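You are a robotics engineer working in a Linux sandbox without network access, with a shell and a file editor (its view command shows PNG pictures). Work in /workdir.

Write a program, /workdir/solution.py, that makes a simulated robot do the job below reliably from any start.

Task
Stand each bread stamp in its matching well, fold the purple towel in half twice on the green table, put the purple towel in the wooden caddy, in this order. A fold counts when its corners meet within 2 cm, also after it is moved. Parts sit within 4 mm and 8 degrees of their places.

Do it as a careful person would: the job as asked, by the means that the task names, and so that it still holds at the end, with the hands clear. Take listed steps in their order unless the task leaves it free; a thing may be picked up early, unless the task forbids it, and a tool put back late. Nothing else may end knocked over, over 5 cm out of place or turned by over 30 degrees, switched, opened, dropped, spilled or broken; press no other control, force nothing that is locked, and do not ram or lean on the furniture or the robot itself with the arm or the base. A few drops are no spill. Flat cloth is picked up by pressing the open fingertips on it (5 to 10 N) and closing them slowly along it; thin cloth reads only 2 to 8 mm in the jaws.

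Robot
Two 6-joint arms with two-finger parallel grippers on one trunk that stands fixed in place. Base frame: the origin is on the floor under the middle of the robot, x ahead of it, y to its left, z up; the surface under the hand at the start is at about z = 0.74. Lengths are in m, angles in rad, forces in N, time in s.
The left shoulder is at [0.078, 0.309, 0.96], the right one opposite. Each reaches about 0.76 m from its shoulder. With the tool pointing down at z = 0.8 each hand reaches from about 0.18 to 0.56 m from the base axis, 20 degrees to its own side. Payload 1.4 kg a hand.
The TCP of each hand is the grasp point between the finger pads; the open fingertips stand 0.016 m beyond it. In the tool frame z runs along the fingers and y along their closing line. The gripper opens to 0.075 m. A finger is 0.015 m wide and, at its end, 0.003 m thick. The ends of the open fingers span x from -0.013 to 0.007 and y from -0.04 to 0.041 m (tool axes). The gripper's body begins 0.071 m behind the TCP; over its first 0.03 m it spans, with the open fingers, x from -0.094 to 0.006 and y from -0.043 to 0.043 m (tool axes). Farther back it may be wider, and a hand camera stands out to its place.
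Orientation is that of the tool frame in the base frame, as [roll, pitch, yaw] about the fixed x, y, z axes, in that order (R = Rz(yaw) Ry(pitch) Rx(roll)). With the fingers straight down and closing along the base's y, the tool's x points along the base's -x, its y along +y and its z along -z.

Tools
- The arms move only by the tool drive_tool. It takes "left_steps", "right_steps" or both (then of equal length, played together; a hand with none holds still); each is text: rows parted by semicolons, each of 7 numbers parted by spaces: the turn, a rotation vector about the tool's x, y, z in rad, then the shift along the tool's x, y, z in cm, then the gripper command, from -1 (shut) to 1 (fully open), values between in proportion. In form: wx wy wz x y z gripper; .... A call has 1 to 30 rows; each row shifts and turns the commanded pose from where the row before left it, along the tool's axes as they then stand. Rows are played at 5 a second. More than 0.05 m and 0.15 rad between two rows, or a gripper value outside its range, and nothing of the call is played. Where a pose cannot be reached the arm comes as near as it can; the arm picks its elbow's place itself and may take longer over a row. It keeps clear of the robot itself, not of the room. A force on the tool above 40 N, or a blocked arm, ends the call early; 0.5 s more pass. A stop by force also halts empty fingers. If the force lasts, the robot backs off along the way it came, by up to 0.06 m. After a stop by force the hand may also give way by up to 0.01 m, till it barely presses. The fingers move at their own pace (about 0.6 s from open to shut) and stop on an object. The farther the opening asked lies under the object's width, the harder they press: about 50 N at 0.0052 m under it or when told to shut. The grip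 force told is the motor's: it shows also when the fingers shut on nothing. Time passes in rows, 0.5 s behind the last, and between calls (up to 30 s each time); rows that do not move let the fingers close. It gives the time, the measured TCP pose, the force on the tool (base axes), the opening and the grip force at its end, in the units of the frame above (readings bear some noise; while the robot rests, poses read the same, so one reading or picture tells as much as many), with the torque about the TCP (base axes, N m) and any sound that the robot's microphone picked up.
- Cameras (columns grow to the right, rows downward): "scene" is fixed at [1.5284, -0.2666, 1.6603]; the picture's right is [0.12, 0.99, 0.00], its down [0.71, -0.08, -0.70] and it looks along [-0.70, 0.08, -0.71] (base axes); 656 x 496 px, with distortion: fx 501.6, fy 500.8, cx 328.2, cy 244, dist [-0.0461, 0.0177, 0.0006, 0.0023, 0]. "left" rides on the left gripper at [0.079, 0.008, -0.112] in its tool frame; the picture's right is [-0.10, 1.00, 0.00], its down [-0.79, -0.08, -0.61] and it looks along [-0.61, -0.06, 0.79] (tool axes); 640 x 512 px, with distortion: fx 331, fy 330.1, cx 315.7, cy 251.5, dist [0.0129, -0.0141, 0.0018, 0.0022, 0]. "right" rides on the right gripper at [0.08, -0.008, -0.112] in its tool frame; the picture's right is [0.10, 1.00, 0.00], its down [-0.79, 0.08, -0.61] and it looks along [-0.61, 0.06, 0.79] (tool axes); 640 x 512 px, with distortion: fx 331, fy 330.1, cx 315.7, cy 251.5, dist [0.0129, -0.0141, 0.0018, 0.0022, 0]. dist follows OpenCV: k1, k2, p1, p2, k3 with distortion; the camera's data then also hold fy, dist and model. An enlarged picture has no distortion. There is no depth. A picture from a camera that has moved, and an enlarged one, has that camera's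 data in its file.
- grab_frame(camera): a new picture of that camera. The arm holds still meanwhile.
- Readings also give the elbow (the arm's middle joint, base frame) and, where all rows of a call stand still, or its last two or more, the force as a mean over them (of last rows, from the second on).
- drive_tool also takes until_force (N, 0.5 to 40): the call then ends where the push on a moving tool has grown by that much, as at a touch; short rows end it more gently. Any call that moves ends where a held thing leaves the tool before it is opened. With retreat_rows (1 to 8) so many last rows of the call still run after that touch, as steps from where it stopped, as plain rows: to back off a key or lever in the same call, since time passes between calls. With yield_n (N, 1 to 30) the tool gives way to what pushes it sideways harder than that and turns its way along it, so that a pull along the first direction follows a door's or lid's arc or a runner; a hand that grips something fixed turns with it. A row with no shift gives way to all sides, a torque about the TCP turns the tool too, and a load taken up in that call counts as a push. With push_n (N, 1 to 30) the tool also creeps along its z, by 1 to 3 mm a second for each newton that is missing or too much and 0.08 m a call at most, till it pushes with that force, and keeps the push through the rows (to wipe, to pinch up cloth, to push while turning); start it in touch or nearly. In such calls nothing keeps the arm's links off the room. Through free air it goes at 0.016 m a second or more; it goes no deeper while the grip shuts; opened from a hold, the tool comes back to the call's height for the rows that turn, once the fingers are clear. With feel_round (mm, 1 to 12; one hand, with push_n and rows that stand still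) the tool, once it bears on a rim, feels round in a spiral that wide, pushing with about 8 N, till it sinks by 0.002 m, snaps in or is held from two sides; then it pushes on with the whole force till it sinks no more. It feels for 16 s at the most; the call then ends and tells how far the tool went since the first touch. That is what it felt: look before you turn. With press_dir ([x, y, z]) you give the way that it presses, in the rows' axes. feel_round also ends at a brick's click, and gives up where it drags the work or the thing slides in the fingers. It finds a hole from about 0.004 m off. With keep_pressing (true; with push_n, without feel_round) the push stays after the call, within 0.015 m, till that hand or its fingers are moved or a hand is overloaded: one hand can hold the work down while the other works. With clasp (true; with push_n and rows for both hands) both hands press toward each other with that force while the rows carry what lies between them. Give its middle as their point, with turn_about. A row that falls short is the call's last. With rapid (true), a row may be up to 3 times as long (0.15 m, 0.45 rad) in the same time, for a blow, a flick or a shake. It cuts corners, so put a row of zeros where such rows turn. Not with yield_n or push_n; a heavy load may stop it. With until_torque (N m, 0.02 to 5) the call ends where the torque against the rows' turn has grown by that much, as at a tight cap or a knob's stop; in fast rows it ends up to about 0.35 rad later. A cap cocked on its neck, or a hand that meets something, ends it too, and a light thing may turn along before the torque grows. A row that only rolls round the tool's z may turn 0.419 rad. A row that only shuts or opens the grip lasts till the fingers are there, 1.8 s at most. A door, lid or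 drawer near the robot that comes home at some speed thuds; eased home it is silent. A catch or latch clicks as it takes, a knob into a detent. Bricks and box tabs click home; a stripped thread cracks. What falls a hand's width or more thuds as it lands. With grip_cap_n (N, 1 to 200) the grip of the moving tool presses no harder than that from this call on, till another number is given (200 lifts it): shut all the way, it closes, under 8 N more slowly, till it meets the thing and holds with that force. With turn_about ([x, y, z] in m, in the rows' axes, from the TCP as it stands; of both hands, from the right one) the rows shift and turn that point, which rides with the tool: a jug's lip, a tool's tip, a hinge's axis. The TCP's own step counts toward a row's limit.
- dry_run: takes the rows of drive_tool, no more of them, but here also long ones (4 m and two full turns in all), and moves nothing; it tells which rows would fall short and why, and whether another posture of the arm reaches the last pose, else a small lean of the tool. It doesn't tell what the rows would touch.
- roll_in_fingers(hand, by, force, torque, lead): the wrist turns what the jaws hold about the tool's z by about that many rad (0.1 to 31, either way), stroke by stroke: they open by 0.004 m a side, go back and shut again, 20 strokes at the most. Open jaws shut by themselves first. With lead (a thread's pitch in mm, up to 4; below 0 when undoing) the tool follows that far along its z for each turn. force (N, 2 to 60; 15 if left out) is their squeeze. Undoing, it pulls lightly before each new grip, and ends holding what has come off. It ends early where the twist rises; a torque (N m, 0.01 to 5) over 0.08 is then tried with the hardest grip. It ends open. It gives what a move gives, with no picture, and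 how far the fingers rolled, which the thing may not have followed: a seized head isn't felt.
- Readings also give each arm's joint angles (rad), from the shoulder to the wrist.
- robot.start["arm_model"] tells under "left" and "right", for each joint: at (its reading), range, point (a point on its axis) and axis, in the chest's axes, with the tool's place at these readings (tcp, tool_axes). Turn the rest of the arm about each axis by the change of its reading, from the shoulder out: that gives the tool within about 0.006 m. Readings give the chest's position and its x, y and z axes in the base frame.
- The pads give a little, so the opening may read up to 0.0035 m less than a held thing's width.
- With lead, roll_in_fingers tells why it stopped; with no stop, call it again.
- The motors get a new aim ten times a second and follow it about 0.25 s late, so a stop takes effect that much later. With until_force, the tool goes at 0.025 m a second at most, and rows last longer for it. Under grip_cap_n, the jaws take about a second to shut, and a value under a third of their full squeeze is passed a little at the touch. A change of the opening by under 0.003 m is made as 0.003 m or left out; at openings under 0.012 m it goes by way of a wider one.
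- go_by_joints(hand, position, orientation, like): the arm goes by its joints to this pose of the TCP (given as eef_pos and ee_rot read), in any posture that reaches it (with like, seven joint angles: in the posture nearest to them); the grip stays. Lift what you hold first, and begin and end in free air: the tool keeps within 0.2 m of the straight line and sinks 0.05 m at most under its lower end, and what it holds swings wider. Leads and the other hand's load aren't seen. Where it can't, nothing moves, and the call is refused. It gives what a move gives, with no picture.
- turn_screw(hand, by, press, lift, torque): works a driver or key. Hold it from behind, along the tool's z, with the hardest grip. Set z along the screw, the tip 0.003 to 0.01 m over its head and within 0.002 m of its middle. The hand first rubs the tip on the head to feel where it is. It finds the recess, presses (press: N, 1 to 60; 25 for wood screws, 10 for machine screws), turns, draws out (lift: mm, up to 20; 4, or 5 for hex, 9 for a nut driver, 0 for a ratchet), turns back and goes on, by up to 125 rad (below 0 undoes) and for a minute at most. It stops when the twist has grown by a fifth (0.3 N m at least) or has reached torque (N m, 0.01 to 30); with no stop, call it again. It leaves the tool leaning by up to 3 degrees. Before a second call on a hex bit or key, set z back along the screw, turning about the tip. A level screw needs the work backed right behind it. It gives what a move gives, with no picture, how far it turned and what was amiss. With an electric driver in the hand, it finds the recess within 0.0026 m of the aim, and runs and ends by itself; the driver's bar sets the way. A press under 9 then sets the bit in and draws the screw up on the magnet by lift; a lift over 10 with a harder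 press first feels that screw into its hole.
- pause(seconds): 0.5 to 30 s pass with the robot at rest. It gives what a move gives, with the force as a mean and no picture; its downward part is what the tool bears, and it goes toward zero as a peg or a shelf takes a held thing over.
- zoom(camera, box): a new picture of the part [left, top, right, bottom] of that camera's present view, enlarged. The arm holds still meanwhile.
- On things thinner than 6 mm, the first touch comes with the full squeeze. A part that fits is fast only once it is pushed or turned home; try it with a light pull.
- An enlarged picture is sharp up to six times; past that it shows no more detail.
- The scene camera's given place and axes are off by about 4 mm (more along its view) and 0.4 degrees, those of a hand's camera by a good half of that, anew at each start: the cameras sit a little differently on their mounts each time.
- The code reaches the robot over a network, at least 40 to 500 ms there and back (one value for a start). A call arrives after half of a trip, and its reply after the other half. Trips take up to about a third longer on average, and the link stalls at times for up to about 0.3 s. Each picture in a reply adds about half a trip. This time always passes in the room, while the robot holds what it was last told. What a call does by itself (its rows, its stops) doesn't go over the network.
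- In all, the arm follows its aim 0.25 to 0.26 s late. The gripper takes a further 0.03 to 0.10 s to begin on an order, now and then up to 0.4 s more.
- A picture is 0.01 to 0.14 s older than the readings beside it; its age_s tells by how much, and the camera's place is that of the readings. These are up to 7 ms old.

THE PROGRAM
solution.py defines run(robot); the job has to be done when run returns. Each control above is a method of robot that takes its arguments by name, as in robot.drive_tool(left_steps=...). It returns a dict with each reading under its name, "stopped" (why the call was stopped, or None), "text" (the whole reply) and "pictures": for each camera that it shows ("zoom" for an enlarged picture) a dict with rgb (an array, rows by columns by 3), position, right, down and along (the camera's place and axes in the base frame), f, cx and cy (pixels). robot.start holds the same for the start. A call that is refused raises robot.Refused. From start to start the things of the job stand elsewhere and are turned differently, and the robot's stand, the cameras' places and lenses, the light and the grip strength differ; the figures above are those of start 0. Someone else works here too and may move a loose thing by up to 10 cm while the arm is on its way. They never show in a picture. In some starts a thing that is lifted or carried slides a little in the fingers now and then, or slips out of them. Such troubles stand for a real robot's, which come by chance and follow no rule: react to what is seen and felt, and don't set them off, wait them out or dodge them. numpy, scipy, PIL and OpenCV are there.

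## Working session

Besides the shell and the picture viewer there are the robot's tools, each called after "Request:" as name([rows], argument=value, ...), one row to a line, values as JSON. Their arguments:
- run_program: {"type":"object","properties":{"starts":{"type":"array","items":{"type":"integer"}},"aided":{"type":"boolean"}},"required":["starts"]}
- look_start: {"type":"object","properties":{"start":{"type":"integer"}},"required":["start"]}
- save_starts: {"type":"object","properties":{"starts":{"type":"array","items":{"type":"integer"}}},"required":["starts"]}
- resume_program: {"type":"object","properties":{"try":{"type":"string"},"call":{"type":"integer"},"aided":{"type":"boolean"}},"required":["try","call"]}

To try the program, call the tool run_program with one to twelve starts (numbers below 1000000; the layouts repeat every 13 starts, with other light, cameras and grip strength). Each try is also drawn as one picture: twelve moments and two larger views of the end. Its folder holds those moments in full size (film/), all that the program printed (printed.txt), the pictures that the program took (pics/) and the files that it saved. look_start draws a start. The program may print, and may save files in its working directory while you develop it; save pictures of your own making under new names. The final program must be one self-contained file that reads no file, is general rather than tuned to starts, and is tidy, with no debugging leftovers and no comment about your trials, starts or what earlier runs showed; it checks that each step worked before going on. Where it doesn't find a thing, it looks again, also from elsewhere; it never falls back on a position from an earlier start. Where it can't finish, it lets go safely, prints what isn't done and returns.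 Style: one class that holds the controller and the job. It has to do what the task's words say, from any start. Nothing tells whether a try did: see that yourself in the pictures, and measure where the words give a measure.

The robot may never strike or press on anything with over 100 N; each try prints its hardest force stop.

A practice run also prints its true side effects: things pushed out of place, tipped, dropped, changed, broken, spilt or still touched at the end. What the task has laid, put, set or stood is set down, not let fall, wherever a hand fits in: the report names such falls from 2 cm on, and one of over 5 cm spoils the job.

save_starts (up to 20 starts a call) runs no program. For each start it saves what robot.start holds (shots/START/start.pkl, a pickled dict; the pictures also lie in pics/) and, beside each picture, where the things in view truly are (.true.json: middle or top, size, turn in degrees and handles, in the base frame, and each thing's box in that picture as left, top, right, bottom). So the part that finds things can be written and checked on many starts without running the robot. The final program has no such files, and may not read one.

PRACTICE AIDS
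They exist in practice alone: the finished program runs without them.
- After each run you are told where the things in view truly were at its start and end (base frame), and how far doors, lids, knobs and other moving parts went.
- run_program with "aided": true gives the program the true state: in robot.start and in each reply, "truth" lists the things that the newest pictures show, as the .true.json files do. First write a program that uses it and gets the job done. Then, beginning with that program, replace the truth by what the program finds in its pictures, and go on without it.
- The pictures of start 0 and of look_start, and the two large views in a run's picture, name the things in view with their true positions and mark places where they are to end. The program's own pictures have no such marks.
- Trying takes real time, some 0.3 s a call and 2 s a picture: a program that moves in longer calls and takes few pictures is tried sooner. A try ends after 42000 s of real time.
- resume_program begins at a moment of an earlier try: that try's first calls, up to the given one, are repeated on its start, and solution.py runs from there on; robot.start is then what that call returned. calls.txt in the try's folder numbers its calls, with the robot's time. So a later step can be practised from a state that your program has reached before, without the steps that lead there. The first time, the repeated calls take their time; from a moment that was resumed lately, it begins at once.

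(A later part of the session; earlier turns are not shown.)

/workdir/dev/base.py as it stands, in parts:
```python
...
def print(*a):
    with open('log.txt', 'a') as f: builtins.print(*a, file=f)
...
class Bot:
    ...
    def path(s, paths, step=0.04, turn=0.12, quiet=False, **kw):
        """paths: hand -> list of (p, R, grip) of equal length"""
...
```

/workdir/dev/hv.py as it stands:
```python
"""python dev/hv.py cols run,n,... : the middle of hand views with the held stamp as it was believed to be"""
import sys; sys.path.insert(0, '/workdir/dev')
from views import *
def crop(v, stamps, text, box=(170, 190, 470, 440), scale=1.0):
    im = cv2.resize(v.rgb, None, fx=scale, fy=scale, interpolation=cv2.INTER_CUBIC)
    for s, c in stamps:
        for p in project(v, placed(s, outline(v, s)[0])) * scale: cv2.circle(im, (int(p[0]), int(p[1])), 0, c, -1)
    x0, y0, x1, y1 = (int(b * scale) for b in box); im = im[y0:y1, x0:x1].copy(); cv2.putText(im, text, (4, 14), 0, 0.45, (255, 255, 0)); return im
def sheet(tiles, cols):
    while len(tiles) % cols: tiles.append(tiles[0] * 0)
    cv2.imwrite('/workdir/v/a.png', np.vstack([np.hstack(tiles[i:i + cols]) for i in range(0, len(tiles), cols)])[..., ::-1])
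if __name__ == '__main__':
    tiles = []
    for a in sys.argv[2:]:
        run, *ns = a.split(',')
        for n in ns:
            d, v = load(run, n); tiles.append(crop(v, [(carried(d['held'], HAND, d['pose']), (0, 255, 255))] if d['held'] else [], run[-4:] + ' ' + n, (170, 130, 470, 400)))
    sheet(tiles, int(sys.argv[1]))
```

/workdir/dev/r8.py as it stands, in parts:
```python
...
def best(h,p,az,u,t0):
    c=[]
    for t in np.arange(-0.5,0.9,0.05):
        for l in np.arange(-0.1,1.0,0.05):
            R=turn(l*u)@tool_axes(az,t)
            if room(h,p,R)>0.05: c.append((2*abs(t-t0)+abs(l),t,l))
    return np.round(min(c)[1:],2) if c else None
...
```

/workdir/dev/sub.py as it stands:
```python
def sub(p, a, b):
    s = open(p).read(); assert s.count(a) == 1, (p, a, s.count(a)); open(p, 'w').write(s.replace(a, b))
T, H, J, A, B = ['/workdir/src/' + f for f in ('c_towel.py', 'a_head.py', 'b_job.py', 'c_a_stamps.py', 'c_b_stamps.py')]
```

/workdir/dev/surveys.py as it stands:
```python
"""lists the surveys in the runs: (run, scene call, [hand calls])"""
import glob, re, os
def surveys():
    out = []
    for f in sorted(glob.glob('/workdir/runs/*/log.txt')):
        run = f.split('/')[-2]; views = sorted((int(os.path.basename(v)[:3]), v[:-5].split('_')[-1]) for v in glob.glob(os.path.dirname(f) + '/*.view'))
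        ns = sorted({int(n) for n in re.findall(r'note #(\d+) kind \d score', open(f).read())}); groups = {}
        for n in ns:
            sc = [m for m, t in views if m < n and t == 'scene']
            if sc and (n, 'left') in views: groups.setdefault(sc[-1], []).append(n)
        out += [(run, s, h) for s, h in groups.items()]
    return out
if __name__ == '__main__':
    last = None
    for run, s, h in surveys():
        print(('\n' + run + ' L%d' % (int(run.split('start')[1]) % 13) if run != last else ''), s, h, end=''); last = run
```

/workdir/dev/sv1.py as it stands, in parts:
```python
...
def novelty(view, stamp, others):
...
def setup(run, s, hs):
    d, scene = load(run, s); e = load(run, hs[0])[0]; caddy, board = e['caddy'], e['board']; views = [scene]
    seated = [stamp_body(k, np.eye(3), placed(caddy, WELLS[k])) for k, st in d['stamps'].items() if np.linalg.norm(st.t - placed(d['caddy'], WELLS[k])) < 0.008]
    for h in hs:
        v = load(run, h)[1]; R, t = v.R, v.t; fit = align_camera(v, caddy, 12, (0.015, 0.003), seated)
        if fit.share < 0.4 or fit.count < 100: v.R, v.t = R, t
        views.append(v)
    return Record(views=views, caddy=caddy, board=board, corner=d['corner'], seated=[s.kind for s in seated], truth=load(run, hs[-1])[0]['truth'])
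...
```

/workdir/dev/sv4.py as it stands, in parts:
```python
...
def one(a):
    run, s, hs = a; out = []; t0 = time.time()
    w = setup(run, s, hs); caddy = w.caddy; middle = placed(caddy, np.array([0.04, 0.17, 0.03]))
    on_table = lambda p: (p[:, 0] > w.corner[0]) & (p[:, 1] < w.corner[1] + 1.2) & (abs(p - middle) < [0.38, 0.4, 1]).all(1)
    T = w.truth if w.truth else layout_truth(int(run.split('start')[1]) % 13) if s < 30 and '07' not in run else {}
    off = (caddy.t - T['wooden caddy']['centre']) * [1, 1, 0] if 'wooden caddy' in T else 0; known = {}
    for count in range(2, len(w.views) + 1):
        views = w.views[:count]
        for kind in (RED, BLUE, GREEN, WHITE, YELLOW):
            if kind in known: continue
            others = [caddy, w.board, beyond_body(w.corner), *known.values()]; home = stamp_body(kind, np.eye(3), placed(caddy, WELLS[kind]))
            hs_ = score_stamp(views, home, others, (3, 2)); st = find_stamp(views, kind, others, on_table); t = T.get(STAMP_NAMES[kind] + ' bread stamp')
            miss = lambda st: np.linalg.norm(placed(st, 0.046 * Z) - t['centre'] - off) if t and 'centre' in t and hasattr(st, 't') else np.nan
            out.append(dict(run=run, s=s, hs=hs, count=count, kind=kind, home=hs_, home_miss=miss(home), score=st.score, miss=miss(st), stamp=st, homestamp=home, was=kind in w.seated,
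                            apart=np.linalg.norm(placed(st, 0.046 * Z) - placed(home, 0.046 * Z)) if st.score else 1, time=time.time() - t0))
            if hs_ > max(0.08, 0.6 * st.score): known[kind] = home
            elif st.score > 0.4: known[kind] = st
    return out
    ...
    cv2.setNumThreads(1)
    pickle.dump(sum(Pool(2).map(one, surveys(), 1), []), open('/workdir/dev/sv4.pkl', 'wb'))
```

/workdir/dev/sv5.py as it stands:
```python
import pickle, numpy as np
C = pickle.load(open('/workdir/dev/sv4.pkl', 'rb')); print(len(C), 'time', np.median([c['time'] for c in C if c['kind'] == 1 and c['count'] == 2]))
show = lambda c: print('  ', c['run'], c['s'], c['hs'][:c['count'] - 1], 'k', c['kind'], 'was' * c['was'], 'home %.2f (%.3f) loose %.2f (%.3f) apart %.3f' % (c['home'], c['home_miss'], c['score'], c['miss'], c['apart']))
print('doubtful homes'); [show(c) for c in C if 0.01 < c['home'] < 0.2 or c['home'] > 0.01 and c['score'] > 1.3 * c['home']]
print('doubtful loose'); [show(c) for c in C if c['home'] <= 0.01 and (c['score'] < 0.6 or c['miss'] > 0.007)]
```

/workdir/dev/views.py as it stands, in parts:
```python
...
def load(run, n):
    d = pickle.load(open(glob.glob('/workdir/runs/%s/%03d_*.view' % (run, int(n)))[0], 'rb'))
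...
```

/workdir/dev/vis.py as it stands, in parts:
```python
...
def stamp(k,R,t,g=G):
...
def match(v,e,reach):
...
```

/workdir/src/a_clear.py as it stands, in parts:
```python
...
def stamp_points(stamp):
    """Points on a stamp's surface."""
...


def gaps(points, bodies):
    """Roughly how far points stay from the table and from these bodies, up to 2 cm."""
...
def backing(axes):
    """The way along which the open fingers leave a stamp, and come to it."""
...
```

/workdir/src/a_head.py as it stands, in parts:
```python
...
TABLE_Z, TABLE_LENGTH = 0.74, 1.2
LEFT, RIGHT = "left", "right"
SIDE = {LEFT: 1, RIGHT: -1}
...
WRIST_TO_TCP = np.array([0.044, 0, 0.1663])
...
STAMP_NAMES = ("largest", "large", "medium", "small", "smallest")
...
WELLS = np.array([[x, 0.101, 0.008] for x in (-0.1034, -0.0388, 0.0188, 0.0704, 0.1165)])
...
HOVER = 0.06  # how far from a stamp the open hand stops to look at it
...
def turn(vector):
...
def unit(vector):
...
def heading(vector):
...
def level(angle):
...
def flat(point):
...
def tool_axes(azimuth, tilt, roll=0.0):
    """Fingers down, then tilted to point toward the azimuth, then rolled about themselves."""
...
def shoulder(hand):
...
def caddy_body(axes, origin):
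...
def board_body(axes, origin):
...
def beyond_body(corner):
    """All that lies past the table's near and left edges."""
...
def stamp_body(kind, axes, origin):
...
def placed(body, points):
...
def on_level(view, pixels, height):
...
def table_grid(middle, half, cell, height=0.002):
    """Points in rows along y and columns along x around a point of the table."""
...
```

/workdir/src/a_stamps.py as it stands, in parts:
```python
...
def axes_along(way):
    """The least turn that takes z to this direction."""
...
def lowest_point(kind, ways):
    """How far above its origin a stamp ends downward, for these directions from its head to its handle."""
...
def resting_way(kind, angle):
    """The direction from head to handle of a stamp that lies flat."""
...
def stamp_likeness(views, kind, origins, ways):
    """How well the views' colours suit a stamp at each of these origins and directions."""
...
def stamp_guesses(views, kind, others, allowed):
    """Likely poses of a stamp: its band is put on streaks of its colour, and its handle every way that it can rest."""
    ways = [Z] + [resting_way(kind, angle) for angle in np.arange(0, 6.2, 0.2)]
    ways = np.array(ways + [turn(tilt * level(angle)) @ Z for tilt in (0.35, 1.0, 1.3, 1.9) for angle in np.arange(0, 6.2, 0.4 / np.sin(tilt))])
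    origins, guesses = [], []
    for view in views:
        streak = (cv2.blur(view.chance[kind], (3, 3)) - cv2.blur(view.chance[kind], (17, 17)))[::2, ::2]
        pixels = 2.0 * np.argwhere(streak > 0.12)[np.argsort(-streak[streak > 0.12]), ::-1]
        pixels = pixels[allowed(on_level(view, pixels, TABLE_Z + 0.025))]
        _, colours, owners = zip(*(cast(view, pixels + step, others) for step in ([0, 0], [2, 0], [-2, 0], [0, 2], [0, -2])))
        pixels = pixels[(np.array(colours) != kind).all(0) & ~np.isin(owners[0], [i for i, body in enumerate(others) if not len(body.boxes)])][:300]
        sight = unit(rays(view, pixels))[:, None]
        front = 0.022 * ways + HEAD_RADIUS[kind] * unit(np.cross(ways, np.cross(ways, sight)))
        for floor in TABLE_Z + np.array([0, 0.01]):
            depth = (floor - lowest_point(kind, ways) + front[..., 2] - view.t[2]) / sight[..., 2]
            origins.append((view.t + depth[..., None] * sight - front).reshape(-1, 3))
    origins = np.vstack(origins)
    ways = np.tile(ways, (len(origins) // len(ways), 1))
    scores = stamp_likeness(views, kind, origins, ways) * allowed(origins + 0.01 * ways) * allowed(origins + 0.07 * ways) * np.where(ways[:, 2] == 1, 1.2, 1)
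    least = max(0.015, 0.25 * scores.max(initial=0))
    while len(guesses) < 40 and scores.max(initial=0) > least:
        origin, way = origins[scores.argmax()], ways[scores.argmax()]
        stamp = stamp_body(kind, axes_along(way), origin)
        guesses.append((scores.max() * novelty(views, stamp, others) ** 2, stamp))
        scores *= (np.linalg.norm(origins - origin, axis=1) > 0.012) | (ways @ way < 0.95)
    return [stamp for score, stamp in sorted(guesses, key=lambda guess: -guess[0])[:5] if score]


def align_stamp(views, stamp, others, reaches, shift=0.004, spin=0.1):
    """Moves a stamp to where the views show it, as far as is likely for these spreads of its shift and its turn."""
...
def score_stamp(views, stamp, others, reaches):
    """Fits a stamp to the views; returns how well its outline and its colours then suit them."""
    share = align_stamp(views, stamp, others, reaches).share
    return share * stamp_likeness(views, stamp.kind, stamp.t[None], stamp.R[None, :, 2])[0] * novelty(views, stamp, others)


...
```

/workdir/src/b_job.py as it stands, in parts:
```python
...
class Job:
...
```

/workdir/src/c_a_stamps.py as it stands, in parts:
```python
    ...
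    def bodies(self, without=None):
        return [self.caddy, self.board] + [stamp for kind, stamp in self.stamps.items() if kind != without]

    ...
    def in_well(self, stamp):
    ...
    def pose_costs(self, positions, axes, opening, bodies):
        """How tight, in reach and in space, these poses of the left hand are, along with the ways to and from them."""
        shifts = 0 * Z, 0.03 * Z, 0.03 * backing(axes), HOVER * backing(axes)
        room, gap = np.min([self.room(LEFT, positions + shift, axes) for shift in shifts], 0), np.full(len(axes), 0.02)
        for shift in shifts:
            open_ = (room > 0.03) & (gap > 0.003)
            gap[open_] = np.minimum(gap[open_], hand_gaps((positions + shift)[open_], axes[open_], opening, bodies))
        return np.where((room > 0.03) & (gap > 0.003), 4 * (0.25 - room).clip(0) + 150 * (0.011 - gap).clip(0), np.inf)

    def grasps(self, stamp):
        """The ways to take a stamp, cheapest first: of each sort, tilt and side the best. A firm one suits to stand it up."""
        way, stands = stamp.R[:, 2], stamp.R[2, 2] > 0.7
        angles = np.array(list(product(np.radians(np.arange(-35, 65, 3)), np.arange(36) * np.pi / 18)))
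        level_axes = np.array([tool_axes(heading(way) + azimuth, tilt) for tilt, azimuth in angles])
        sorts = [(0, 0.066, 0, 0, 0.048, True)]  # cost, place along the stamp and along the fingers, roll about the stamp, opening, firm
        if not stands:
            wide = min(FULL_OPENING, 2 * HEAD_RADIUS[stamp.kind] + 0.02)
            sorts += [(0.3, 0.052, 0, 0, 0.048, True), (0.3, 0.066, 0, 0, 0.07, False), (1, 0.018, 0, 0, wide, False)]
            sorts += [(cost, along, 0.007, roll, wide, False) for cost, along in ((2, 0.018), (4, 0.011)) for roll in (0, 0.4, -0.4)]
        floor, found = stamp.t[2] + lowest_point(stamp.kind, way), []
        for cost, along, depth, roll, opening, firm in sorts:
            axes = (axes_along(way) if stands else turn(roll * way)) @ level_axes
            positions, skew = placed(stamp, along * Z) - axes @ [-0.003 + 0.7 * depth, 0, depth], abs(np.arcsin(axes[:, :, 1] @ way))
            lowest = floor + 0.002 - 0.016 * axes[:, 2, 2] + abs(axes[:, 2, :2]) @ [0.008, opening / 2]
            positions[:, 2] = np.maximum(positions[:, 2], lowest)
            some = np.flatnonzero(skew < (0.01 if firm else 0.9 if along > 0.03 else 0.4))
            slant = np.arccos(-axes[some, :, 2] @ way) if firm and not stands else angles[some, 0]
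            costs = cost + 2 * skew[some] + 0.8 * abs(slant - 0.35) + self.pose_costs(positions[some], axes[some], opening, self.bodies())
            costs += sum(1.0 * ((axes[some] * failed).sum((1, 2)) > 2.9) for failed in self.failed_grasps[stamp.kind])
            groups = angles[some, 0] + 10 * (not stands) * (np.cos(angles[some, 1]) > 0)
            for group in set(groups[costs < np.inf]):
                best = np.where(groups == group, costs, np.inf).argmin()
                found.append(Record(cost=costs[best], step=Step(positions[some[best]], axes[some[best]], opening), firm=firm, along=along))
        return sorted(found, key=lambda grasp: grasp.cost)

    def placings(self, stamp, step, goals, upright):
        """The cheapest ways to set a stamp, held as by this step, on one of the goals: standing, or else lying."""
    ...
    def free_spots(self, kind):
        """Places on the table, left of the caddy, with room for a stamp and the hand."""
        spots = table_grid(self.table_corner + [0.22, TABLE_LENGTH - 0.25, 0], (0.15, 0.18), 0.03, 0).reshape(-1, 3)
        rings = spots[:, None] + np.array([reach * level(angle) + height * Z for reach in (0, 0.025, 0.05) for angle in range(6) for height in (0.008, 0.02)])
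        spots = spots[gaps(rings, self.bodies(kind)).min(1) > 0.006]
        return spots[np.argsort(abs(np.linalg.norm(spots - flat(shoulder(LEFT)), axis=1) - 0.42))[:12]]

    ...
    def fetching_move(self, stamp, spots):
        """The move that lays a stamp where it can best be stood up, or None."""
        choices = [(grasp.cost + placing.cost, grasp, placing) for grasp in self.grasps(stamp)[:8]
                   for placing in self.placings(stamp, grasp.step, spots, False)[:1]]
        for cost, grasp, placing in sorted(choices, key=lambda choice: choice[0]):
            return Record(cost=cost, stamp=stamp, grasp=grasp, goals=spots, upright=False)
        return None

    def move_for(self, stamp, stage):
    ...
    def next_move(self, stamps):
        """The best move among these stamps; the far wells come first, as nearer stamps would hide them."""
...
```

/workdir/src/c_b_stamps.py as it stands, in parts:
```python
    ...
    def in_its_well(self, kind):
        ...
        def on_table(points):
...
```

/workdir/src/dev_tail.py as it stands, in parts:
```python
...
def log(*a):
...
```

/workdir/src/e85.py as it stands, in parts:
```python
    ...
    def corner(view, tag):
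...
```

View /workdir/v/a.png

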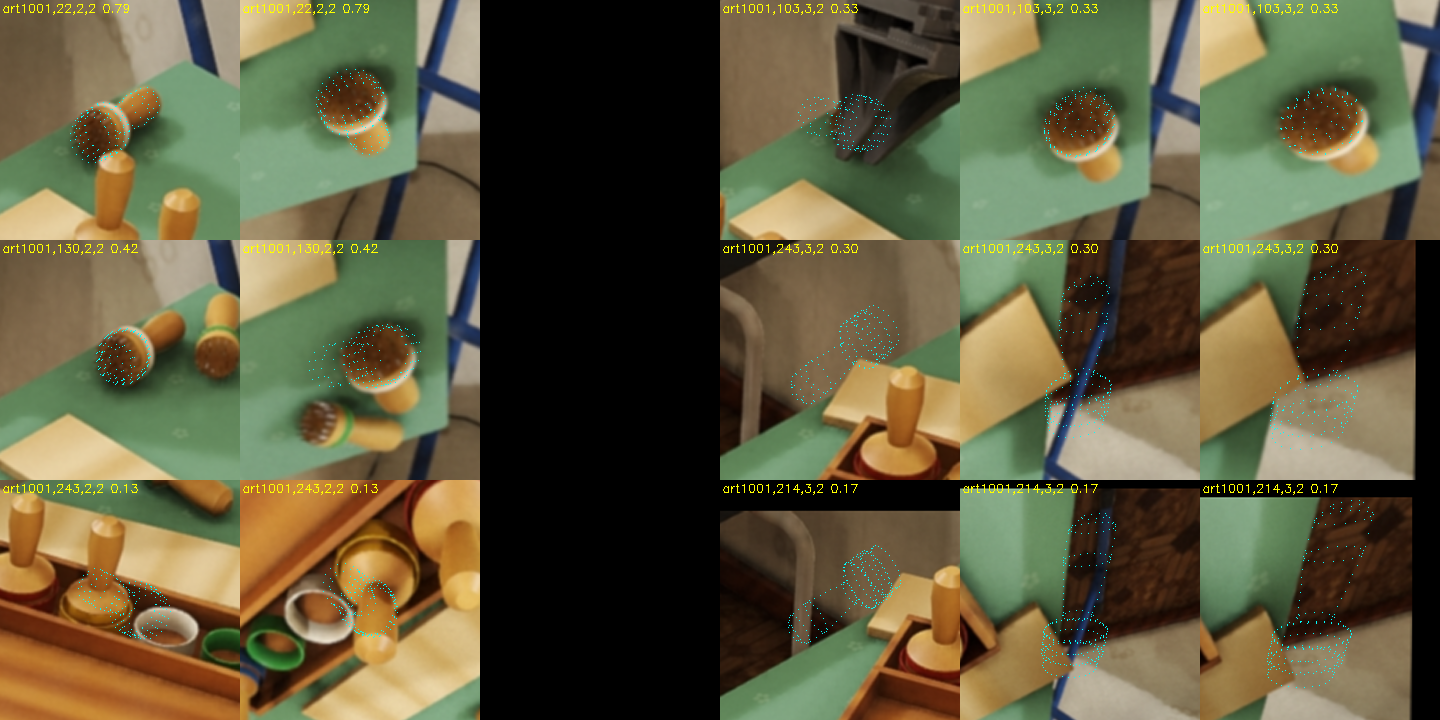

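```bash
cd /workdir/dev; cat > sv7.py <<'EOF'
from sv1 import *
import views as V
from views import novelty
C = pickle.load(open('/workdir/dev/sv4.pkl', 'rb'))
true = [c for c in C if c['run'] == '157_start1001' and c['s'] == 22 and c['kind'] == 2][0]['stamp']
for s, hs in ((22, [24]), (103, [105, 107]), (130, [132]), (142, [144]), (162, [164])):
    w = setup('157_start1001', s, hs); others = [w.caddy, w.board, beyond_body(w.corner)]
    middle = placed(w.caddy, np.array([0.04, 0.17, 0.03])); on_table = lambda p: (p[:, 0] > w.corner[0]) & (p[:, 1] < w.corner[1] + 1.2) & (abs(p - middle) < [0.38, 0.4, 1]).all(1)
    def rep(tag, st):
        l0 = stamp_likeness(w.views, 2, st.t[None], st.R[None, :, 2])[0]; n0 = novelty(w.views, st, others); sh = align_stamp(w.views, st, others, (6, 4, 2)).share
        print(s, tag, 'like %.2f nov %.2f -> share %.2f like %.2f nov %.2f' % (l0, n0, sh, stamp_likeness(w.views, 2, st.t[None], st.R[None, :, 2])[0], novelty(w.views, st, others)), placed(st, 0.046 * Z).round(3), st.R[:, 2].round(2))
    rep('true ', stamp_body(2, true.R, true.t))
    for st in stamp_guesses(w.views, 2, others, on_table)[:3]: rep('guess', st)
print(w.corner)
EOF
python sv7.py
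```

```text
22 true  like 0.60 nov 1.38 -> share 0.96 like 0.57 nov 1.37 [0.315 0.44  0.756] [-0.18  0.98 -0.13]
22 guess like 0.58 nov 1.34 -> share 0.95 like 0.60 nov 1.38 [0.315 0.44  0.756] [-0.18  0.97 -0.13]
22 guess like 1.11 nov 0.61 -> share 0.28 like 1.09 nov 0.58 [0.301 0.426 0.762] [ 0.65 -0.75 -0.12]
22 guess like 1.07 nov 0.61 -> share 0.27 like 0.90 nov 0.64 [0.303 0.421 0.769] [ 0.69 -0.68 -0.24]
103 true  like 0.39 nov 0.94 -> share 0.59 like 0.41 nov 0.95 [0.315 0.438 0.757] [-0.18  0.98 -0.12]
103 guess like 0.65 nov 0.74 -> share 0.33 like 0.12 nov 0.78 [0.319 0.417 0.769] [-0.2   0.95 -0.24]
103 guess like 0.56 nov 0.66 -> share 0.48 like 0.23 nov 0.67 [0.32  0.405 0.778] [-0.21  0.96 -0.18]
103 guess like 0.93 nov 0.49 -> share 0.51 like 0.74 nov 0.87 [0.322 0.388 0.772] [ 0.05 -0.87  0.49]
130 true  like 0.77 nov 1.36 -> share 0.91 like 0.79 nov 1.39 [0.315 0.44  0.756] [-0.18  0.98 -0.12]
130 guess like 0.62 nov 1.39 -> share 0.89 like 0.80 nov 1.42 [0.315 0.44  0.756] [-0.18  0.98 -0.12]
130 guess like 0.77 nov 0.86 -> share 0.47 like 0.90 nov 0.99 [0.331 0.394 0.769] [ 0.49 -0.74  0.45]
130 guess like 0.67 nov 0.75 -> share 0.40 like 0.54 nov 0.68 [0.338 0.493 0.763] [ 0.71 -0.61 -0.34]
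142 true  like 0.68 nov 1.35 -> share 0.91 like 0.71 nov 1.43 [0.315 0.441 0.756] [-0.18  0.98 -0.12]
142 guess like 0.69 nov 0.82 -> share 0.37 like 0.28 nov 0.70 [0.329 0.39  0.766] [ 0.38 -0.87  0.31]
142 guess like 0.66 nov 0.80 -> share 0.35 like 0.66 nov 0.88 [0.335 0.387 0.778] [ 0.43 -0.73  0.54]
142 guess like 1.07 nov 0.59 -> share 0.35 like 1.02 nov 0.57 [0.301 0.423 0.766] [ 0.71 -0.67 -0.23]
162 true  like 0.62 nov 1.39 -> share 0.85 like 0.71 nov 1.44 [0.314 0.442 0.755] [-0.18  0.98 -0.12]
162 guess like 1.64 nov 0.80 -> share 0.35 like 1.09 nov 0.69 [0.368 0.503 0.755] [ 0.51 -0.84 -0.17]
162 guess like 1.36 nov 0.65 -> share 0.40 like 1.05 nov 0.70 [0.374 0.493 0.764] [ 0.46 -0.88 -0.12]
162 guess like 1.08 nov 0.70 -> share 0.28 like 0.75 nov 0.70 [0.305 0.435 0.761] [ 0.58 -0.79 -0.22]
[ 0.26792487 -0.63525646  0.74      ]
```

```bash
cd /workdir; cat > /tmp/ed.py <<'EOF'
exec(open('/workdir/dev/sub.py').read())
S='/workdir/src/a_stamps.py'
sub(S, "guesses.append((scores.max() * novelty(views, stamp, others) ** 2, stamp))", "guesses.append((scores.max() ** 0.5 * novelty(views, stamp, others) ** 2, stamp))")
sub(S, "    return share * stamp_likeness(views, stamp.kind, stamp.t[None], stamp.R[None, :, 2])[0] * novelty(views, stamp, others)",
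 "    stamp.parts = share, stamp_likeness(views, stamp.kind, stamp.t[None], stamp.R[None, :, 2])[0], novelty(views, stamp, others)\n    return share ** 2 * stamp_likeness(views, stamp.kind, stamp.t[None], stamp.R[None, :, 2])[0] ** 0.5 * novelty(views, stamp, others)")
sub('/workdir/dev/sv4.py', "    for count in range(2", """    for v in w.views:
        v.chance[:5] *= on_table(on_level(v, np.indices(v.image.shape[1::-1], float).T, TABLE_Z + 0.03).reshape(-1, 3)).reshape(v.image.shape[:2])
    for count in range(2""")
sub('/workdir/dev/sv4.py', "st.score > 0.4:", "st.score > 0.3:")
sub('/workdir/dev/sv5.py', "c['score'] < 0.6 or", "c['score'] < 0.4 or")
sub('/workdir/dev/sv5.py', "c['apart']))", "c['apart']), np.round(getattr(c['homestamp' if c['home'] > 0.01 else 'stamp'], 'parts', 0), 2))")
sub('/workdir/dev/sv5.py', "c['score'] > 1.3 * c['home']", "c['score'] > 1.6 * c['home']")
EOF
python /tmp/ed.py; cd dev; export OMP_NUM_THREADS=1 OPENBLAS_NUM_THREADS=1; time python sv4.py; python sv5.py | grep -v "07[34]_start5 [19]"
```

```text
375 time 6.524661540985107
doubtful homes
   073_start5 84 [86] k 0 was home 0.15 (0.001) loose 0.10 (0.009) apart 0.008 [0.62 0.35 0.67]
   074_start5 22 [24] k 0 was home 0.16 (0.001) loose 0.08 (0.002) apart 0.003 [0.62 0.36 0.68]
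   075_start5 1 [3] k 0 was home 0.17 (0.001) loose 0.11 (0.009) apart 0.008 [0.58 0.51 0.68]
   075_start5 17 [19] k 0 was home 0.14 (0.001) loose 0.11 (0.009) apart 0.008 [0.6  0.34 0.67]
   075_start5 62 [64] k 0 was home 0.05 (0.001) loose 0.04 (0.063) apart 0.063 [0.49 0.09 0.64]
   157_start1003 115 [117] k 1 was home 0.02 (nan) loose 0.01 (nan) apart 0.506 [0.44 0.27 0.21]
   157_start1003 210 [212] k 1 was home 0.03 (nan) loose 0.01 (nan) apart 0.502 [0.51 0.25 0.2 ]
   157_start1013 280 [282] k 1 was home 0.14 (nan) loose 0.13 (nan) apart 0.004 [0.72 0.11 0.83]
doubtful loose
   073_start10 21 [23] k 4  home 0.00 (0.195) loose 0.25 (0.004) apart 0.196 [0.61 0.78 0.76]
   135_start1003 21 [23] k 3  home 0.00 (0.136) loose 0.36 (0.003) apart 0.136 [0.7  0.45 1.09]
   157_start1001 103 [105] k 2  home 0.00 (nan) loose 0.07 (nan) apart 0.291 [0.4  0.41 0.65]
   157_start1001 103 [105, 107] k 2  home 0.00 (nan) loose 0.23 (nan) apart 0.333 [0.61 0.44 0.94]
   157_start1001 162 [164] k 2  home 0.00 (nan) loose 0.11 (nan) apart 0.304 [0.36 0.76 0.98]
   157_start1001 186 [188] k 2  home 0.00 (nan) loose 0.00 (nan) apart 0.030 [0.36 0.46 0.04]
   157_start1001 186 [188, 190] k 2  home 0.00 (nan) loose 0.00 (nan) apart 1.000 0
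   157_start1001 214 [216] k 2  home 0.00 (nan) loose 0.02 (nan) apart 0.253 [0.31 0.42 0.38]
   157_start1001 214 [216, 218] k 2  home 0.00 (nan) loose 0.03 (nan) apart 0.228 [0.35 0.45 0.4 ]
   157_start1001 214 [216, 218, 220] k 2  home 0.00 (nan) loose 0.00 (nan) apart 1.000 0
   157_start1001 243 [245] k 2  home 0.00 (nan) loose 0.08 (nan) apart 0.043 [0.52 0.67 0.38]
   157_start1001 243 [245, 247] k 2  home 0.00 (nan) loose 0.05 (nan) apart 0.252 [0.44 0.47 0.38]
   157_start1001 272 [274] k 2  home 0.00 (nan) loose 0.05 (nan) apart 0.062 [0.43 0.37 0.44]
   157_start1001 272 [274, 276] k 2  home 0.00 (nan) loose 0.07 (nan) apart 0.247 [0.4  0.41 0.67]
   157_start1003 22 [24] k 3  home 0.00 (0.136) loose 0.18 (0.003) apart 0.136 [0.67 0.16 0.99]
   157_start1012 22 [24] k 4  home 0.00 (0.149) loose 0.29 (0.001) apart 0.149 [0.6  0.39 1.3 ]
   157_start1013 146 [148] k 3 was home 0.00 (nan) loose 0.30 (nan) apart 0.036 [0.88 0.56 0.51]
   157_start1013 258 [260] k 3 was home 0.00 (nan) loose 0.28 (nan) apart 0.035 [0.88 0.5  0.5 ]
   157_start1013 258 [260, 262] k 3 was home 0.00 (nan) loose 0.38 (nan) apart 0.036 [0.84 0.79 0.61]
real	4m22.488s
user	8m28.218s
sys	0m8.506s
```

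```bash
cd /workdir/dev; cat > sv8.py <<'EOF'
from sv1 import *
from views import novelty
from hv import sheet
w = setup('157_start1003', 115, [117]); others = [w.caddy, w.board, beyond_body(w.corner)] + [stamp_body(k, np.eye(3), placed(w.caddy, WELLS[k])) for k in (0, 2, 3, 4)]
middle = placed(w.caddy, np.array([0.04, 0.17, 0.03])); on_table = lambda p: (p[:, 0] > w.corner[0]) & (p[:, 1] < w.corner[1] + 1.2) & (abs(p - middle) < [0.38, 0.4, 1]).all(1)
well = placed(w.caddy, WELLS[1]); best = []
for tilt in (0.7, 0.9, 1.1, 1.3):
  for az in np.arange(1.6, 2.8, 0.2):
    for d in product((-0.008, 0, 0.008), (-0.008, 0, 0.008), (0.012, 0.02)):
        way = turn(az * Z) @ turn(tilt * Y) @ Z; st = stamp_body(1, axes_along(way), well + d); best.append((novelty(w.views, st, others) * stamp_likeness(w.views, 1, st.t[None], way[None])[0], st))
best.sort(key=lambda b: -b[0]); R = []
for _, st in best[:8]: R.append((score_stamp(w.views, st, others, (6, 4, 2)), st)); print(round(R[-1][0], 2), np.round(st.parts, 2), (st.t - well).round(3), st.R[:, 2].round(2), round(st.t[2] + lowest_point(1, st.R[:, 2]) - TABLE_Z, 3))
for st in stamp_guesses(w.views, 1, others, on_table): print((st.t - well).round(3), st.R[:, 2].round(2))
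for v in w.views:
    streak = (cv2.blur(v.chance[1], (3, 3)) - cv2.blur(v.chance[1], (17, 17)))[::2, ::2]; print((streak > 0.12).sum())
EOF
python sv8.py
```

```text
0.59 [0.84 1.73 0.63] [ 0.008 -0.011  0.021] [-0.6   0.78  0.2 ] 0.008
0.59 [0.83 1.76 0.64] [ 0.008 -0.011  0.021] [-0.6   0.78  0.2 ] 0.008
0.57 [0.84 1.74 0.62] [ 0.008 -0.011  0.021] [-0.6   0.77  0.21] 0.008
0.23 [0.59 1.2  0.6 ] [ 0.006 -0.008  0.02 ] [-0.61  0.72  0.35] 0.008
0.16 [0.57 0.97 0.49] [0.013 0.001 0.02 ] [-0.6   0.69  0.4 ] 0.008
0.18 [0.54 1.33 0.54] [ 0.007 -0.006  0.019] [-0.51  0.77  0.39] 0.008
0.27 [0.65 1.19 0.59] [ 0.007 -0.005  0.018] [-0.54  0.76  0.37] 0.007
0.21 [0.56 1.28 0.57] [ 0.007 -0.006  0.019] [-0.53  0.77  0.36] 0.007
[ 0.423 -0.274 -0.001] [0.25 0.24 0.94]
[ 0.422 -0.267  0.009] [0.25 0.24 0.94]
[ 0.431 -0.325  0.01 ] [0.24 0.81 0.54]
[ 0.454 -0.287 -0.001] [-0.12  0.32  0.94]
[ 0.453 -0.28   0.009] [-0.12  0.32  0.94]
624
442
```

```bash
cd /workdir/dev; cat > w1.py <<'EOF'
import sys; sys.path.insert(0, '/workdir/dev')
from views import *
import re
for run in sorted({f.split('/')[-2] for f in glob.glob('/workdir/runs/1[1-5]*/*_left.view') if int(f.split('/')[-2][:3]) in (116, 117, 135, 157)}):
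    L = open('/workdir/runs/%s/log.txt' % run).read().split('\n')
    for i, l in enumerate(L):
        m = re.match(r'TAKE #(\d+) (\d).*az (\S+) tilt (\S+)', l)
        if not m: continue
        ns = [int(f.split('/')[-1][:3]) for f in sorted(glob.glob('/workdir/runs/%s/*_left.view' % run))]; n = min([x for x in ns if x > int(m[1])], default=None)
        if n is None: continue
        d = pickle.load(open('/workdir/runs/%s/%03d_left.view' % (run, n), 'rb')); p, R = d['pose']; p = p - HOVER * backing(R); w = p - R @ WRIST_TO_TCP; edge = d['corner'][1] + 1.2
        nxt = next((x for x in L[i + 1:] if x.startswith(('TAKE', 'PRINT', '====='))), '')
        if w[1] - edge > -0.07: print(run, l[:44], 'wrist y %.3f z %.3f x %.2f' % (w[1] - edge, w[2], w[0] - d['corner'][0]), 'tcp y %.3f' % (p[1] - edge), nxt[:70] if nxt.startswith('PRINT') else '')
EOF
python w1.py
```

```text
116_start13 TAKE #79 2 cost 0.63 0.066 az 101 tilt -32 r wrist y 0.016 z 0.877 x 0.02 tcp y -0.108 
135_start1003 TAKE #98 1 cost 0.96 0.066 az -55 tilt 40 wrist y -0.053 z 0.919 x 0.08 tcp y -0.112 PRINT Looking again: the large stamp is not seen in the hand.
135_start1003 TAKE #151 1 cost 0.44 0.066 az -51 tilt 49 wrist y -0.068 z 0.905 x 0.09 tcp y -0.142 PRINT Looking again: the large stamp is not where it was.
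135_start1003 TAKE #157 1 cost 0.44 0.066 az -51 tilt 49 wrist y -0.068 z 0.903 x 0.09 tcp y -0.144 PRINT Looking again: the large stamp is not where it was.
135_start1003 TAKE #163 1 cost 0.44 0.066 az -51 tilt 49 wrist y -0.069 z 0.904 x 0.09 tcp y -0.143 PRINT Looking again: the large stamp is not where it was.
135_start1003 TAKE #169 1 cost 0.44 0.066 az -51 tilt 49 wrist y -0.068 z 0.904 x 0.09 tcp y -0.143 PRINT Looking again: the large stamp is not seen in the hand.
135_start1003 TAKE #190 1 cost 0.40 0.066 az -47 tilt 52 wrist y -0.064 z 0.899 x 0.08 tcp y -0.140 PRINT Looking again: the large stamp is not where it was.
135_start1003 TAKE #196 1 cost 0.40 0.066 az -47 tilt 52 wrist y -0.064 z 0.900 x 0.08 tcp y -0.140 PRINT Looking again: the large stamp is not where it was.
135_start1003 TAKE #202 1 cost 0.40 0.066 az -48 tilt 52 wrist y -0.064 z 0.897 x 0.08 tcp y -0.140 PRINT Looking again: the large stamp is not where it was.
135_start1003 TAKE #208 1 cost 0.40 0.066 az -48 tilt 52 wrist y -0.065 z 0.898 x 0.08 tcp y -0.142 PRINT Looking again: the large stamp is not where it was.
135_start1007 TAKE #68 2 cost 1.12 0.066 az 87 tilt -32 wrist y 0.012 z 0.881 x 0.08 tcp y -0.112 
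157_start1001 TAKE #134 3 cost 0.59 0.066 az 126 tilt -32 wrist y 0.049 z 0.880 x -0.01 tcp y -0.052 PRINT Looking again: a hand was stopped: stopped in row 4 (left hand):
157_start1001 TAKE #152 3 cost 1.59 0.066 az 126 tilt -32 wrist y 0.047 z 0.880 x -0.01 tcp y -0.054 PRINT Looking again: the fingers missed the small stamp.
157_start1001 TAKE #247 3 cost 1.32 0.066 az 2 tilt -22 wrist y -0.055 z 0.901 x 0.23 tcp y -0.057 
157_start1003 TAKE #97 1 cost 1.12 0.066 az -57 tilt 40 wrist y -0.055 z 0.919 x 0.08 tcp y -0.115 PRINT Looking again: the large stamp did not stay as it was set.
157_start1012 TAKE #94 3 cost 0.67 0.066 az 116 tilt -25 wrist y -0.003 z 0.894 x 0.05 tcp y -0.103 
157_start1013 TAKE #69 2 cost 1.27 0.066 az 82 tilt -29 wrist y 0.007 z 0.885 x 0.10 tcp y -0.111 
157_start1013 TAKE #96 3 cost 0.67 0.066 az 112 tilt -26 wrist y 0.048 z 0.891 x 0.08 tcp y -0.055 PRINT Looking again: the fingers missed the small stamp.
157_start1013 TAKE #108 3 cost 1.72 0.066 az 111 tilt -23 wrist y 0.043 z 0.900 x 0.10 tcp y -0.054 PRINT Looking again: a hand was stopped: stopped in row 6 (left hand):
```

```bash
cd /workdir; cat > /tmp/ed.py <<'EOF'
exec(open('/workdir/dev/sub.py').read())
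S='/workdir/src/a_stamps.py'
sub(S, "    stamp.parts = share, stamp_likeness(views, stamp.kind, stamp.t[None], stamp.R[None, :, 2])[0], novelty(views, stamp, others)\n", "")
sub(S, "cv2.blur(view.chance[kind], (17, 17)))", "1.5 * cv2.blur(view.chance[kind], (25, 25)))")
sub(A, '''        return [self.caddy, self.board] + [stamp''', '''        return [self.caddy, self.board] + [stamp''')
sub(A, '''        return np.where((room > 0.03) & (gap > 0.003), 4 * (0.25 - room).clip(0) + 150 * (0.011 - gap).clip(0), np.inf)
''', '''        wrists = positions - axes @ WRIST_TO_TCP
        jut = (wrists[:, 1] - self.table_corner[1] - TABLE_LENGTH) * (wrists[:, 2] < TABLE_Z + 0.185)  # furniture may stand beside the table
        costs = 4 * (0.25 - room).clip(0) + 150 * (0.011 - gap).clip(0) + 30 * jut.clip(0)
        return np.where((room > 0.03) & (gap > 0.003) & (jut < 0.02), costs, np.inf)
''')
sub(A, '''        """The ways to take a stamp, cheapest first: of each sort, tilt and side the best. A firm one suits to stand it up."""''',
'''        """The ways to take a stamp, cheapest first: of each sort, tilt and side the best.

        A firm one suits to stand it up: the jaws lie square to it, and the hand's camera sees it from the side.
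        """''')
sub(A, '''            some = np.flatnonzero(skew < (0.01 if firm else 0.9 if along > 0.03 else 0.4))''',
'''            some = np.flatnonzero((skew < 0.01) & (axes[:, :, 0] @ way < 0.05) if firm else skew < (0.9 if along > 0.03 else 0.4))''')
sub(A, '''        spots = table_grid(self.table_corner + [0.22, TABLE_LENGTH - 0.25, 0], (0.15, 0.18), 0.03, 0).reshape(-1, 3)''',
'''        spots = table_grid(self.table_corner + [0.23, TABLE_LENGTH - 0.235, 0], (0.15, 0.15), 0.03, 0).reshape(-1, 3)''')
sub(A, '''        choices = [(grasp.cost + placing.cost, grasp, placing) for grasp in self.grasps(stamp)[:8]
                   for placing in self.placings(stamp, grasp.step, spots, False)[:1]]
        for cost, grasp, placing in sorted(choices, key=lambda choice: choice[0]):
            return Record(cost=cost, stamp=stamp, grasp=grasp, goals=spots, upright=False)
        return None
''', '''        for grasp in self.grasps(stamp)[:8]:
            placing = self.best_placing(stamp, grasp.step, spots, False)
            if placing:
                return Record(cost=grasp.cost + placing.cost, stamp=stamp, grasp=grasp, goals=spots, upright=False)
        return None
''')
EOF
sed -n 1,30p dev/s4.py; cat dev/sub.py
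```

```text
from lib import *
import json
HEAD={0:{2:100},1:{3:252},2:{1:94},5:{3:3},6:{3:-25,2:86},7:{3:87},9:{4:None},10:{4:7,2:107},11:{3:94},12:{3:78,2:81}}
def world(L):
    T=json.load(open(f'../shots/{L}/pics/000_scene.true.json'))['things']; caddy,board,st=true_things(T)
    for k,a in HEAD.get(L,{}).items():
        if a is not None:
            c=placed(st[k],0.046*Z); w=resting_way(k,np.radians(a)); st[k]=stamp_body(k,axes_along(w),c-0.046*w)
    if L in (6,10):
        c=placed(st[0],0.046*Z); w=turn(-np.radians(17 if L==6 else 22)*X)@Z; st[0]=stamp_body(0,axes_along(w),c-0.046*w)
    j=Job.__new__(Job); j.error={h:np.zeros(15) for h in SIDE}; j.caddy,j.board,j.stamps=caddy,board,st
    j.table_corner=flat(caddy.t+[-0.2,-0.725,0]); return j
def desc(A): 
    az=heading(A[:,1])-np.pi/2; return 'az %4d tilt %3d'%((np.degrees(az)+180)%360-180,np.degrees(np.arctan2(A[:,2]@level(az),-A[2,2])))
def play(j,verbose=True):
    n=0
    for n in range(14):
        todo=[s for s in j.stamps.values() if not j.in_well(s)]
        if not todo: return n
        t0=time.time()
        try: m=j.next_move(todo)
        except Trouble as e: print('  FAIL',e,[(s.t.round(3),s.R[:,2].round(2)) for s in todo]); return -1
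        p=j.placings(m.stamp,m.grasp.step,m.goals,m.upright)[0]
        if verbose: print('  kind',m.stamp.kind,'stage',m.stage,'cost %.2f grasp %.2f'%(m.cost,m.grasp.cost),m.grasp.along,desc(m.grasp.step.axes),'-> %.2f'%p.cost,desc(p.step.axes),p.goal[:2].round(2),'%.1fs'%(time.time()-t0))
        j.stamps[m.stamp.kind]=p.stamp
    return -2
if __name__=='__main__':
  for L in map(int,sys.argv[1:]) if sys.argv[1:] else range(13):
    print('L',L); play(world(L))
def sub(p, a, b):
    s = open(p).read(); assert s.count(a) == 1, (p, a, s.count(a)); open(p, 'w').write(s.replace(a, b))
T, H, J, A, B = ['/workdir/src/' + f for f in ('c_towel.py', 'a_head.py', 'b_job.py', 'c_a_stamps.py', 'c_b_stamps.py')]
```

```bash
cd /workdir; python - <<'EOF'
s=open('/tmp/ed.py').read()
s=s[:s.index("sub(A, '''        choices = [(grasp.cost")]
s+='''
sub(A, """        if not upright:  # lying across the way from the shoulder, and not far from it, a stamp is easily stood up
            out = goals - flat(shoulder(LEFT))
            costs += 10 * abs(np.linalg.norm(out, axis=1) - 0.42) + abs((unit(out) * (turns @ way)).sum(1))
""", """        if not upright:  # it should lie well for a firm grasp
            firm_axes = spins @ tool_axes(heading(way), -0.5)
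            costs += self.pose_costs(origins + 0.066 * turns @ way, firm_axes, 0.048, self.bodies(stamp.kind)).clip(0, 8)
""")
sub(A, """        for cost, grasp, placing in sorted(choices, key=lambda choice: choice[0]):
            return Record(cost=cost, stamp=stamp, grasp=grasp, goals=spots, upright=False)
        return None
""", """        cost, grasp = min(choices, key=lambda choice: choice[0], default=(None, None))
        return grasp and Record(cost=cost, stamp=stamp, grasp=grasp, goals=spots, upright=False)
""")
sub(A, "(grasp.cost + placing.cost, grasp, placing) for", "(grasp.cost + placing.cost, grasp) for")
'''
open('/tmp/ed.py','w').write(s)
EOF
python /tmp/ed.py; head -12 dev/lib.py; cat > dev/p1.py <<'EOF'
import sys, time, json, glob; sys.path.insert(0, '/workdir/dev')
from multiprocessing import Pool
src = ''.join(open('/workdir/src/' + f).read() for f in ['a_head.py', 'a_stamps.py', 'a_clear.py', 'b_job.py', 'c_a_stamps.py', 'c_b_stamps.py', 'c_towel.py']); exec(src)
HEAD = {0: {2: 100}, 1: {3: 252}, 2: {1: 94}, 5: {3: 3}, 6: {3: -25, 2: 86}, 7: {3: 87}, 9: {4: 90}, 10: {4: 7, 2: 107}, 11: {3: 94}, 12: {3: 78, 2: 81}}
TOP = {0: (.67, -.03), 6: (.67, .02), 12: (.67, .02), 9: (.72, .07), 10: (.72, .07), 11: (.72, .07), 3: (.72, .12), 5: (.72, .12)}
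def world(L):
    T = {}
    for m in (L, L + 13, 100 + (L - 100) % 13):
        for f in sorted(glob.glob('/workdir/shots/%d/pics/*true.json' % m)):
            for t in json.load(open(f))['things']:
                if 'centre' in t: T.setdefault(t['name'], t)
    j = Job.__new__(Job); j.error = {h: np.zeros(15) for h in SIDE}; j.failed_grasps = {k: [] for k in range(5)}
    c, b = T['wooden caddy'], T['stamp board']; yaw = lambda t: np.radians((t['yaw'] + 45) % 90 - 45)
    j.caddy, j.board = caddy_body(turn(yaw(c) * Z), flat(c['centre'])), board_body(turn(yaw(b) * Z), flat(b['centre'])); j.stamps = {}
    for k, n in enumerate(STAMP_NAMES):
        t = T[n + ' bread stamp']; w = resting_way(k, np.radians(HEAD[L][k])) if t['tilt'] > 45 else turn(-np.radians(t['tilt']) * X) @ Z
        j.stamps[k] = stamp_body(k, axes_along(w), np.array(t['centre']) - 0.046 * w)
    x, y = TOP.get(L, (.67, .07)); j.table_corner = flat([x - 0.4, y - 0.6]); return j
def desc(A):
    az = heading(A[:, 1]) - np.pi / 2; return '%d/%d' % ((np.degrees(az) + 180) % 360 - 180, np.degrees(np.arctan2(A[:, 2] @ level(az), -A[2, 2])))
def play(j):
    out = []
    for n in range(12):
        todo = [s for s in j.stamps.values() if not j.in_well(s)]
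        if not todo: return out
        try: m = j.next_move(todo)
        except Trouble as e: return out + ['FAIL']
        p = j.placings(m.stamp, m.grasp.step, m.goals, m.upright)[0]; j.stamps[m.stamp.kind] = p.stamp
        if m.stamp.R[2, 2] < 0.99 or m.cost > 1.5 or not j.in_well(p.stamp): out.append('k%d %s c%.1f %s>%s' % (m.stamp.kind, 'well' if j.in_well(p.stamp) else 'stand' if m.upright else 'lay', m.grasp.cost + p.cost, desc(m.grasp.step.axes), desc(p.step.axes)))
    return out + ['LOOP']
def layout(L):
    t0 = time.time(); return L, play(world(L)), round(time.time() - t0)
def rand(seed):
    r = np.random.default_rng(seed); j = world(int(r.integers(13))); k = int(r.integers(5)); j.stamps = {q: j.in_its_well(q) for q in range(5)}
    while True:
        w = resting_way(k, r.uniform(0, 6.28)); m = j.table_corner + [r.uniform(0.03, 0.52), 1.2 - r.uniform(0.03, 0.25), 0]; st = stamp_body(k, axes_along(w), flat(m - 0.046 * w) - lowest_point(k, w) * Z)
        if gaps(stamp_points(st) + 0.003 * Z, j.bodies(k)).min() > 0.001: break
    j.stamps[k] = st; return seed, (m - j.table_corner - [0, 1.2, 0])[:2].round(2), round(np.degrees(heading(w))), play(j)
if __name__ == '__main__':
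    if len(sys.argv) == 1:
        for r in Pool(2).imap(layout, range(13)): print(*r)
    else:
        R = Pool(2).map(rand, range(int(sys.argv[1])))
        from collections import Counter; print(Counter(tuple(x.split()[1] if ' ' in x else x for x in r[3]) for r in R))
        for r in R:
            if len(r[3]) > 2 or r[3][-1] in ('FAIL', 'LOOP'): print(*r[:3], r[3][:3], r[3][-1])
EOF
export OMP_NUM_THREADS=1 OPENBLAS_NUM_THREADS=1; time python dev/p1.py; time python dev/p1.py 80
```

```text
import numpy as np, pickle, glob, time, sys
exec(''.join(open(f).read() for f in sorted(glob.glob('/workdir/src/a_*.py'), key=lambda f: 'head' not in f) + ['/workdir/src/b_job.py'] + sorted(glob.glob('/workdir/src/c_*.py'))))
from draw import sheet
np.set_printoptions(precision=4, suppress=True, linewidth=170)
def true_stamp(t, off=0):
    k = STAMP_NAMES.index(t['name'].split()[0]); a, tl = np.radians(t['yaw'] + 90), np.radians(t['tilt'])
    way = np.sin(tl) * level(a) + np.cos(tl) * Z
    return stamp_body(k, axes_along(way), np.array(t['centre']) + off - 0.046 * way)
def true_things(truth, off=0):
    T = {t['name']: t for t in (truth.values() if isinstance(truth, dict) else truth) if 'centre' in t}
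    c, b = T['wooden caddy'], T['stamp board']
    st = {s.kind: s for s in [true_stamp(t, off) for n, t in T.items() if 'bread' in n]}
0 ['k2 well c1.6 100/-29>-80/68'] 5
1 ['k3 lay c1.8 62/46>111/46', 'k3 stand c0.8 -58/-32>-8/62'] 5
2 ['k1 lay c0.8 94/19>114/18', 'k1 well c1.9 114/-32>-65/68'] 7
3 [] 1
4 [] 1
5 ['k3 lay c8.1 1/53>-38/53', 'k3 stand c1.2 -37/-26>-17/68'] 4
6 ['k0 well c0.6 70/21>70/37', 'k2 well c2.2 86/-29>-73/68', 'k3 lay c2.5 -25/46>-45/45', 'k3 well c2.8 -45/-31>-84/62'] 7
7 ['k3 lay c4.1 57/49>116/48', 'k3 stand c0.8 147/-32>67/62'] 4
8 [] 1
9 ['k4 lay c1.1 90/19>110/18', 'k4 stand c0.9 110/-29>90/62'] 8
10 ['k0 well c0.8 71/22>80/43', 'k2 well c2.1 107/-29>-72/68', 'k4 lay c3.3 7/49>-43/48', 'k4 stand c0.8 -43/-25>-13/65'] 7
11 ['k3 lay c4.3 64/49>114/48', 'k3 stand c0.8 144/-32>74/62'] 4
12 ['k2 well c2.3 81/-29>-79/68', 'k3 lay c2.5 58/46>98/45', 'k3 well c2.1 118/-32>-82/62'] 7
Counter({('lay', 'well'): 32, ('lay', 'stand'): 17, ('FAIL',): 16, ('well',): 10, ('stand',): 5})
2 [ 0.43 -0.05] 107 ['FAIL'] FAIL
3 [ 0.42 -0.16] 85 ['FAIL'] FAIL
4 [ 0.51 -0.05] -176 ['FAIL'] FAIL
9 [ 0.48 -0.22] -102 ['FAIL'] FAIL
10 [ 0.44 -0.06] 75 ['FAIL'] FAIL
13 [ 0.43 -0.09] -52 ['FAIL'] FAIL
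21 [ 0.38 -0.05] -142 ['FAIL'] FAIL
33 [ 0.47 -0.09] -155 ['FAIL'] FAIL
35 [ 0.49 -0.24] 165 ['FAIL'] FAIL
36 [ 0.47 -0.12] 143 ['FAIL'] FAIL
38 [ 0.38 -0.17] 90 ['FAIL'] FAIL
40 [ 0.49 -0.04] -110 ['FAIL'] FAIL
53 [ 0.52 -0.2 ] -111 ['FAIL'] FAIL
61 [ 0.52 -0.25] 156 ['FAIL'] FAIL
62 [ 0.41 -0.09] -91 ['FAIL'] FAIL
79 [ 0.48 -0.04] 26 ['FAIL'] FAIL
real	0m33.772s
user	1m2.512s
sys	0m0.710s

real	1m39.686s
user	3m14.516s
sys	0m1.878s
```

```bash
cd /workdir; grep -n -B8 -A3 "farther than" runs/157_start1001/log.txt | cut -c1-260 | head -30; grep -n "" runs/157_start1001/calls.txt | sed -n 134,143p | cut -c1-200
```

```text
161-  TEXT 165 stops so far: 1
162-  note #166 seen 0.1807 count 15 shift [-0.0016  0.0015  0.    ] way [ 0.5782 -0.8061 -0.1257]
163-  TEXT 167 stops so far: 1
164-  TEXT 168 stops so far: 1
165-  TEXT 169 stops so far: 1
166-  TEXT 170 stops so far: 1
167-  TEXT 171 stops so far: 1
168-  TEXT 172 stops so far: 1
169:PRINT Stopped: row 1 steps farther than a row can; nothing moved.
170-  note #173 held 0.0 first 0.0 count 5
171-  note #173 routes 7 lack -0.006
172-  TEXT 174 stops so far: 1
134:134 240.2 s grab_frame
135:135 249.9 s drive_tool
136:136 250.1 s grab_frame
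137:137 251.9 s drive_tool
138:138 254.2 s drive_tool
139:139 255.3 s drive_tool
140:140 256.2 s drive_tool
141:141 260.0 s drive_tool
142:142 260.1 s zoom
143:143 264.4 s drive_tool
```

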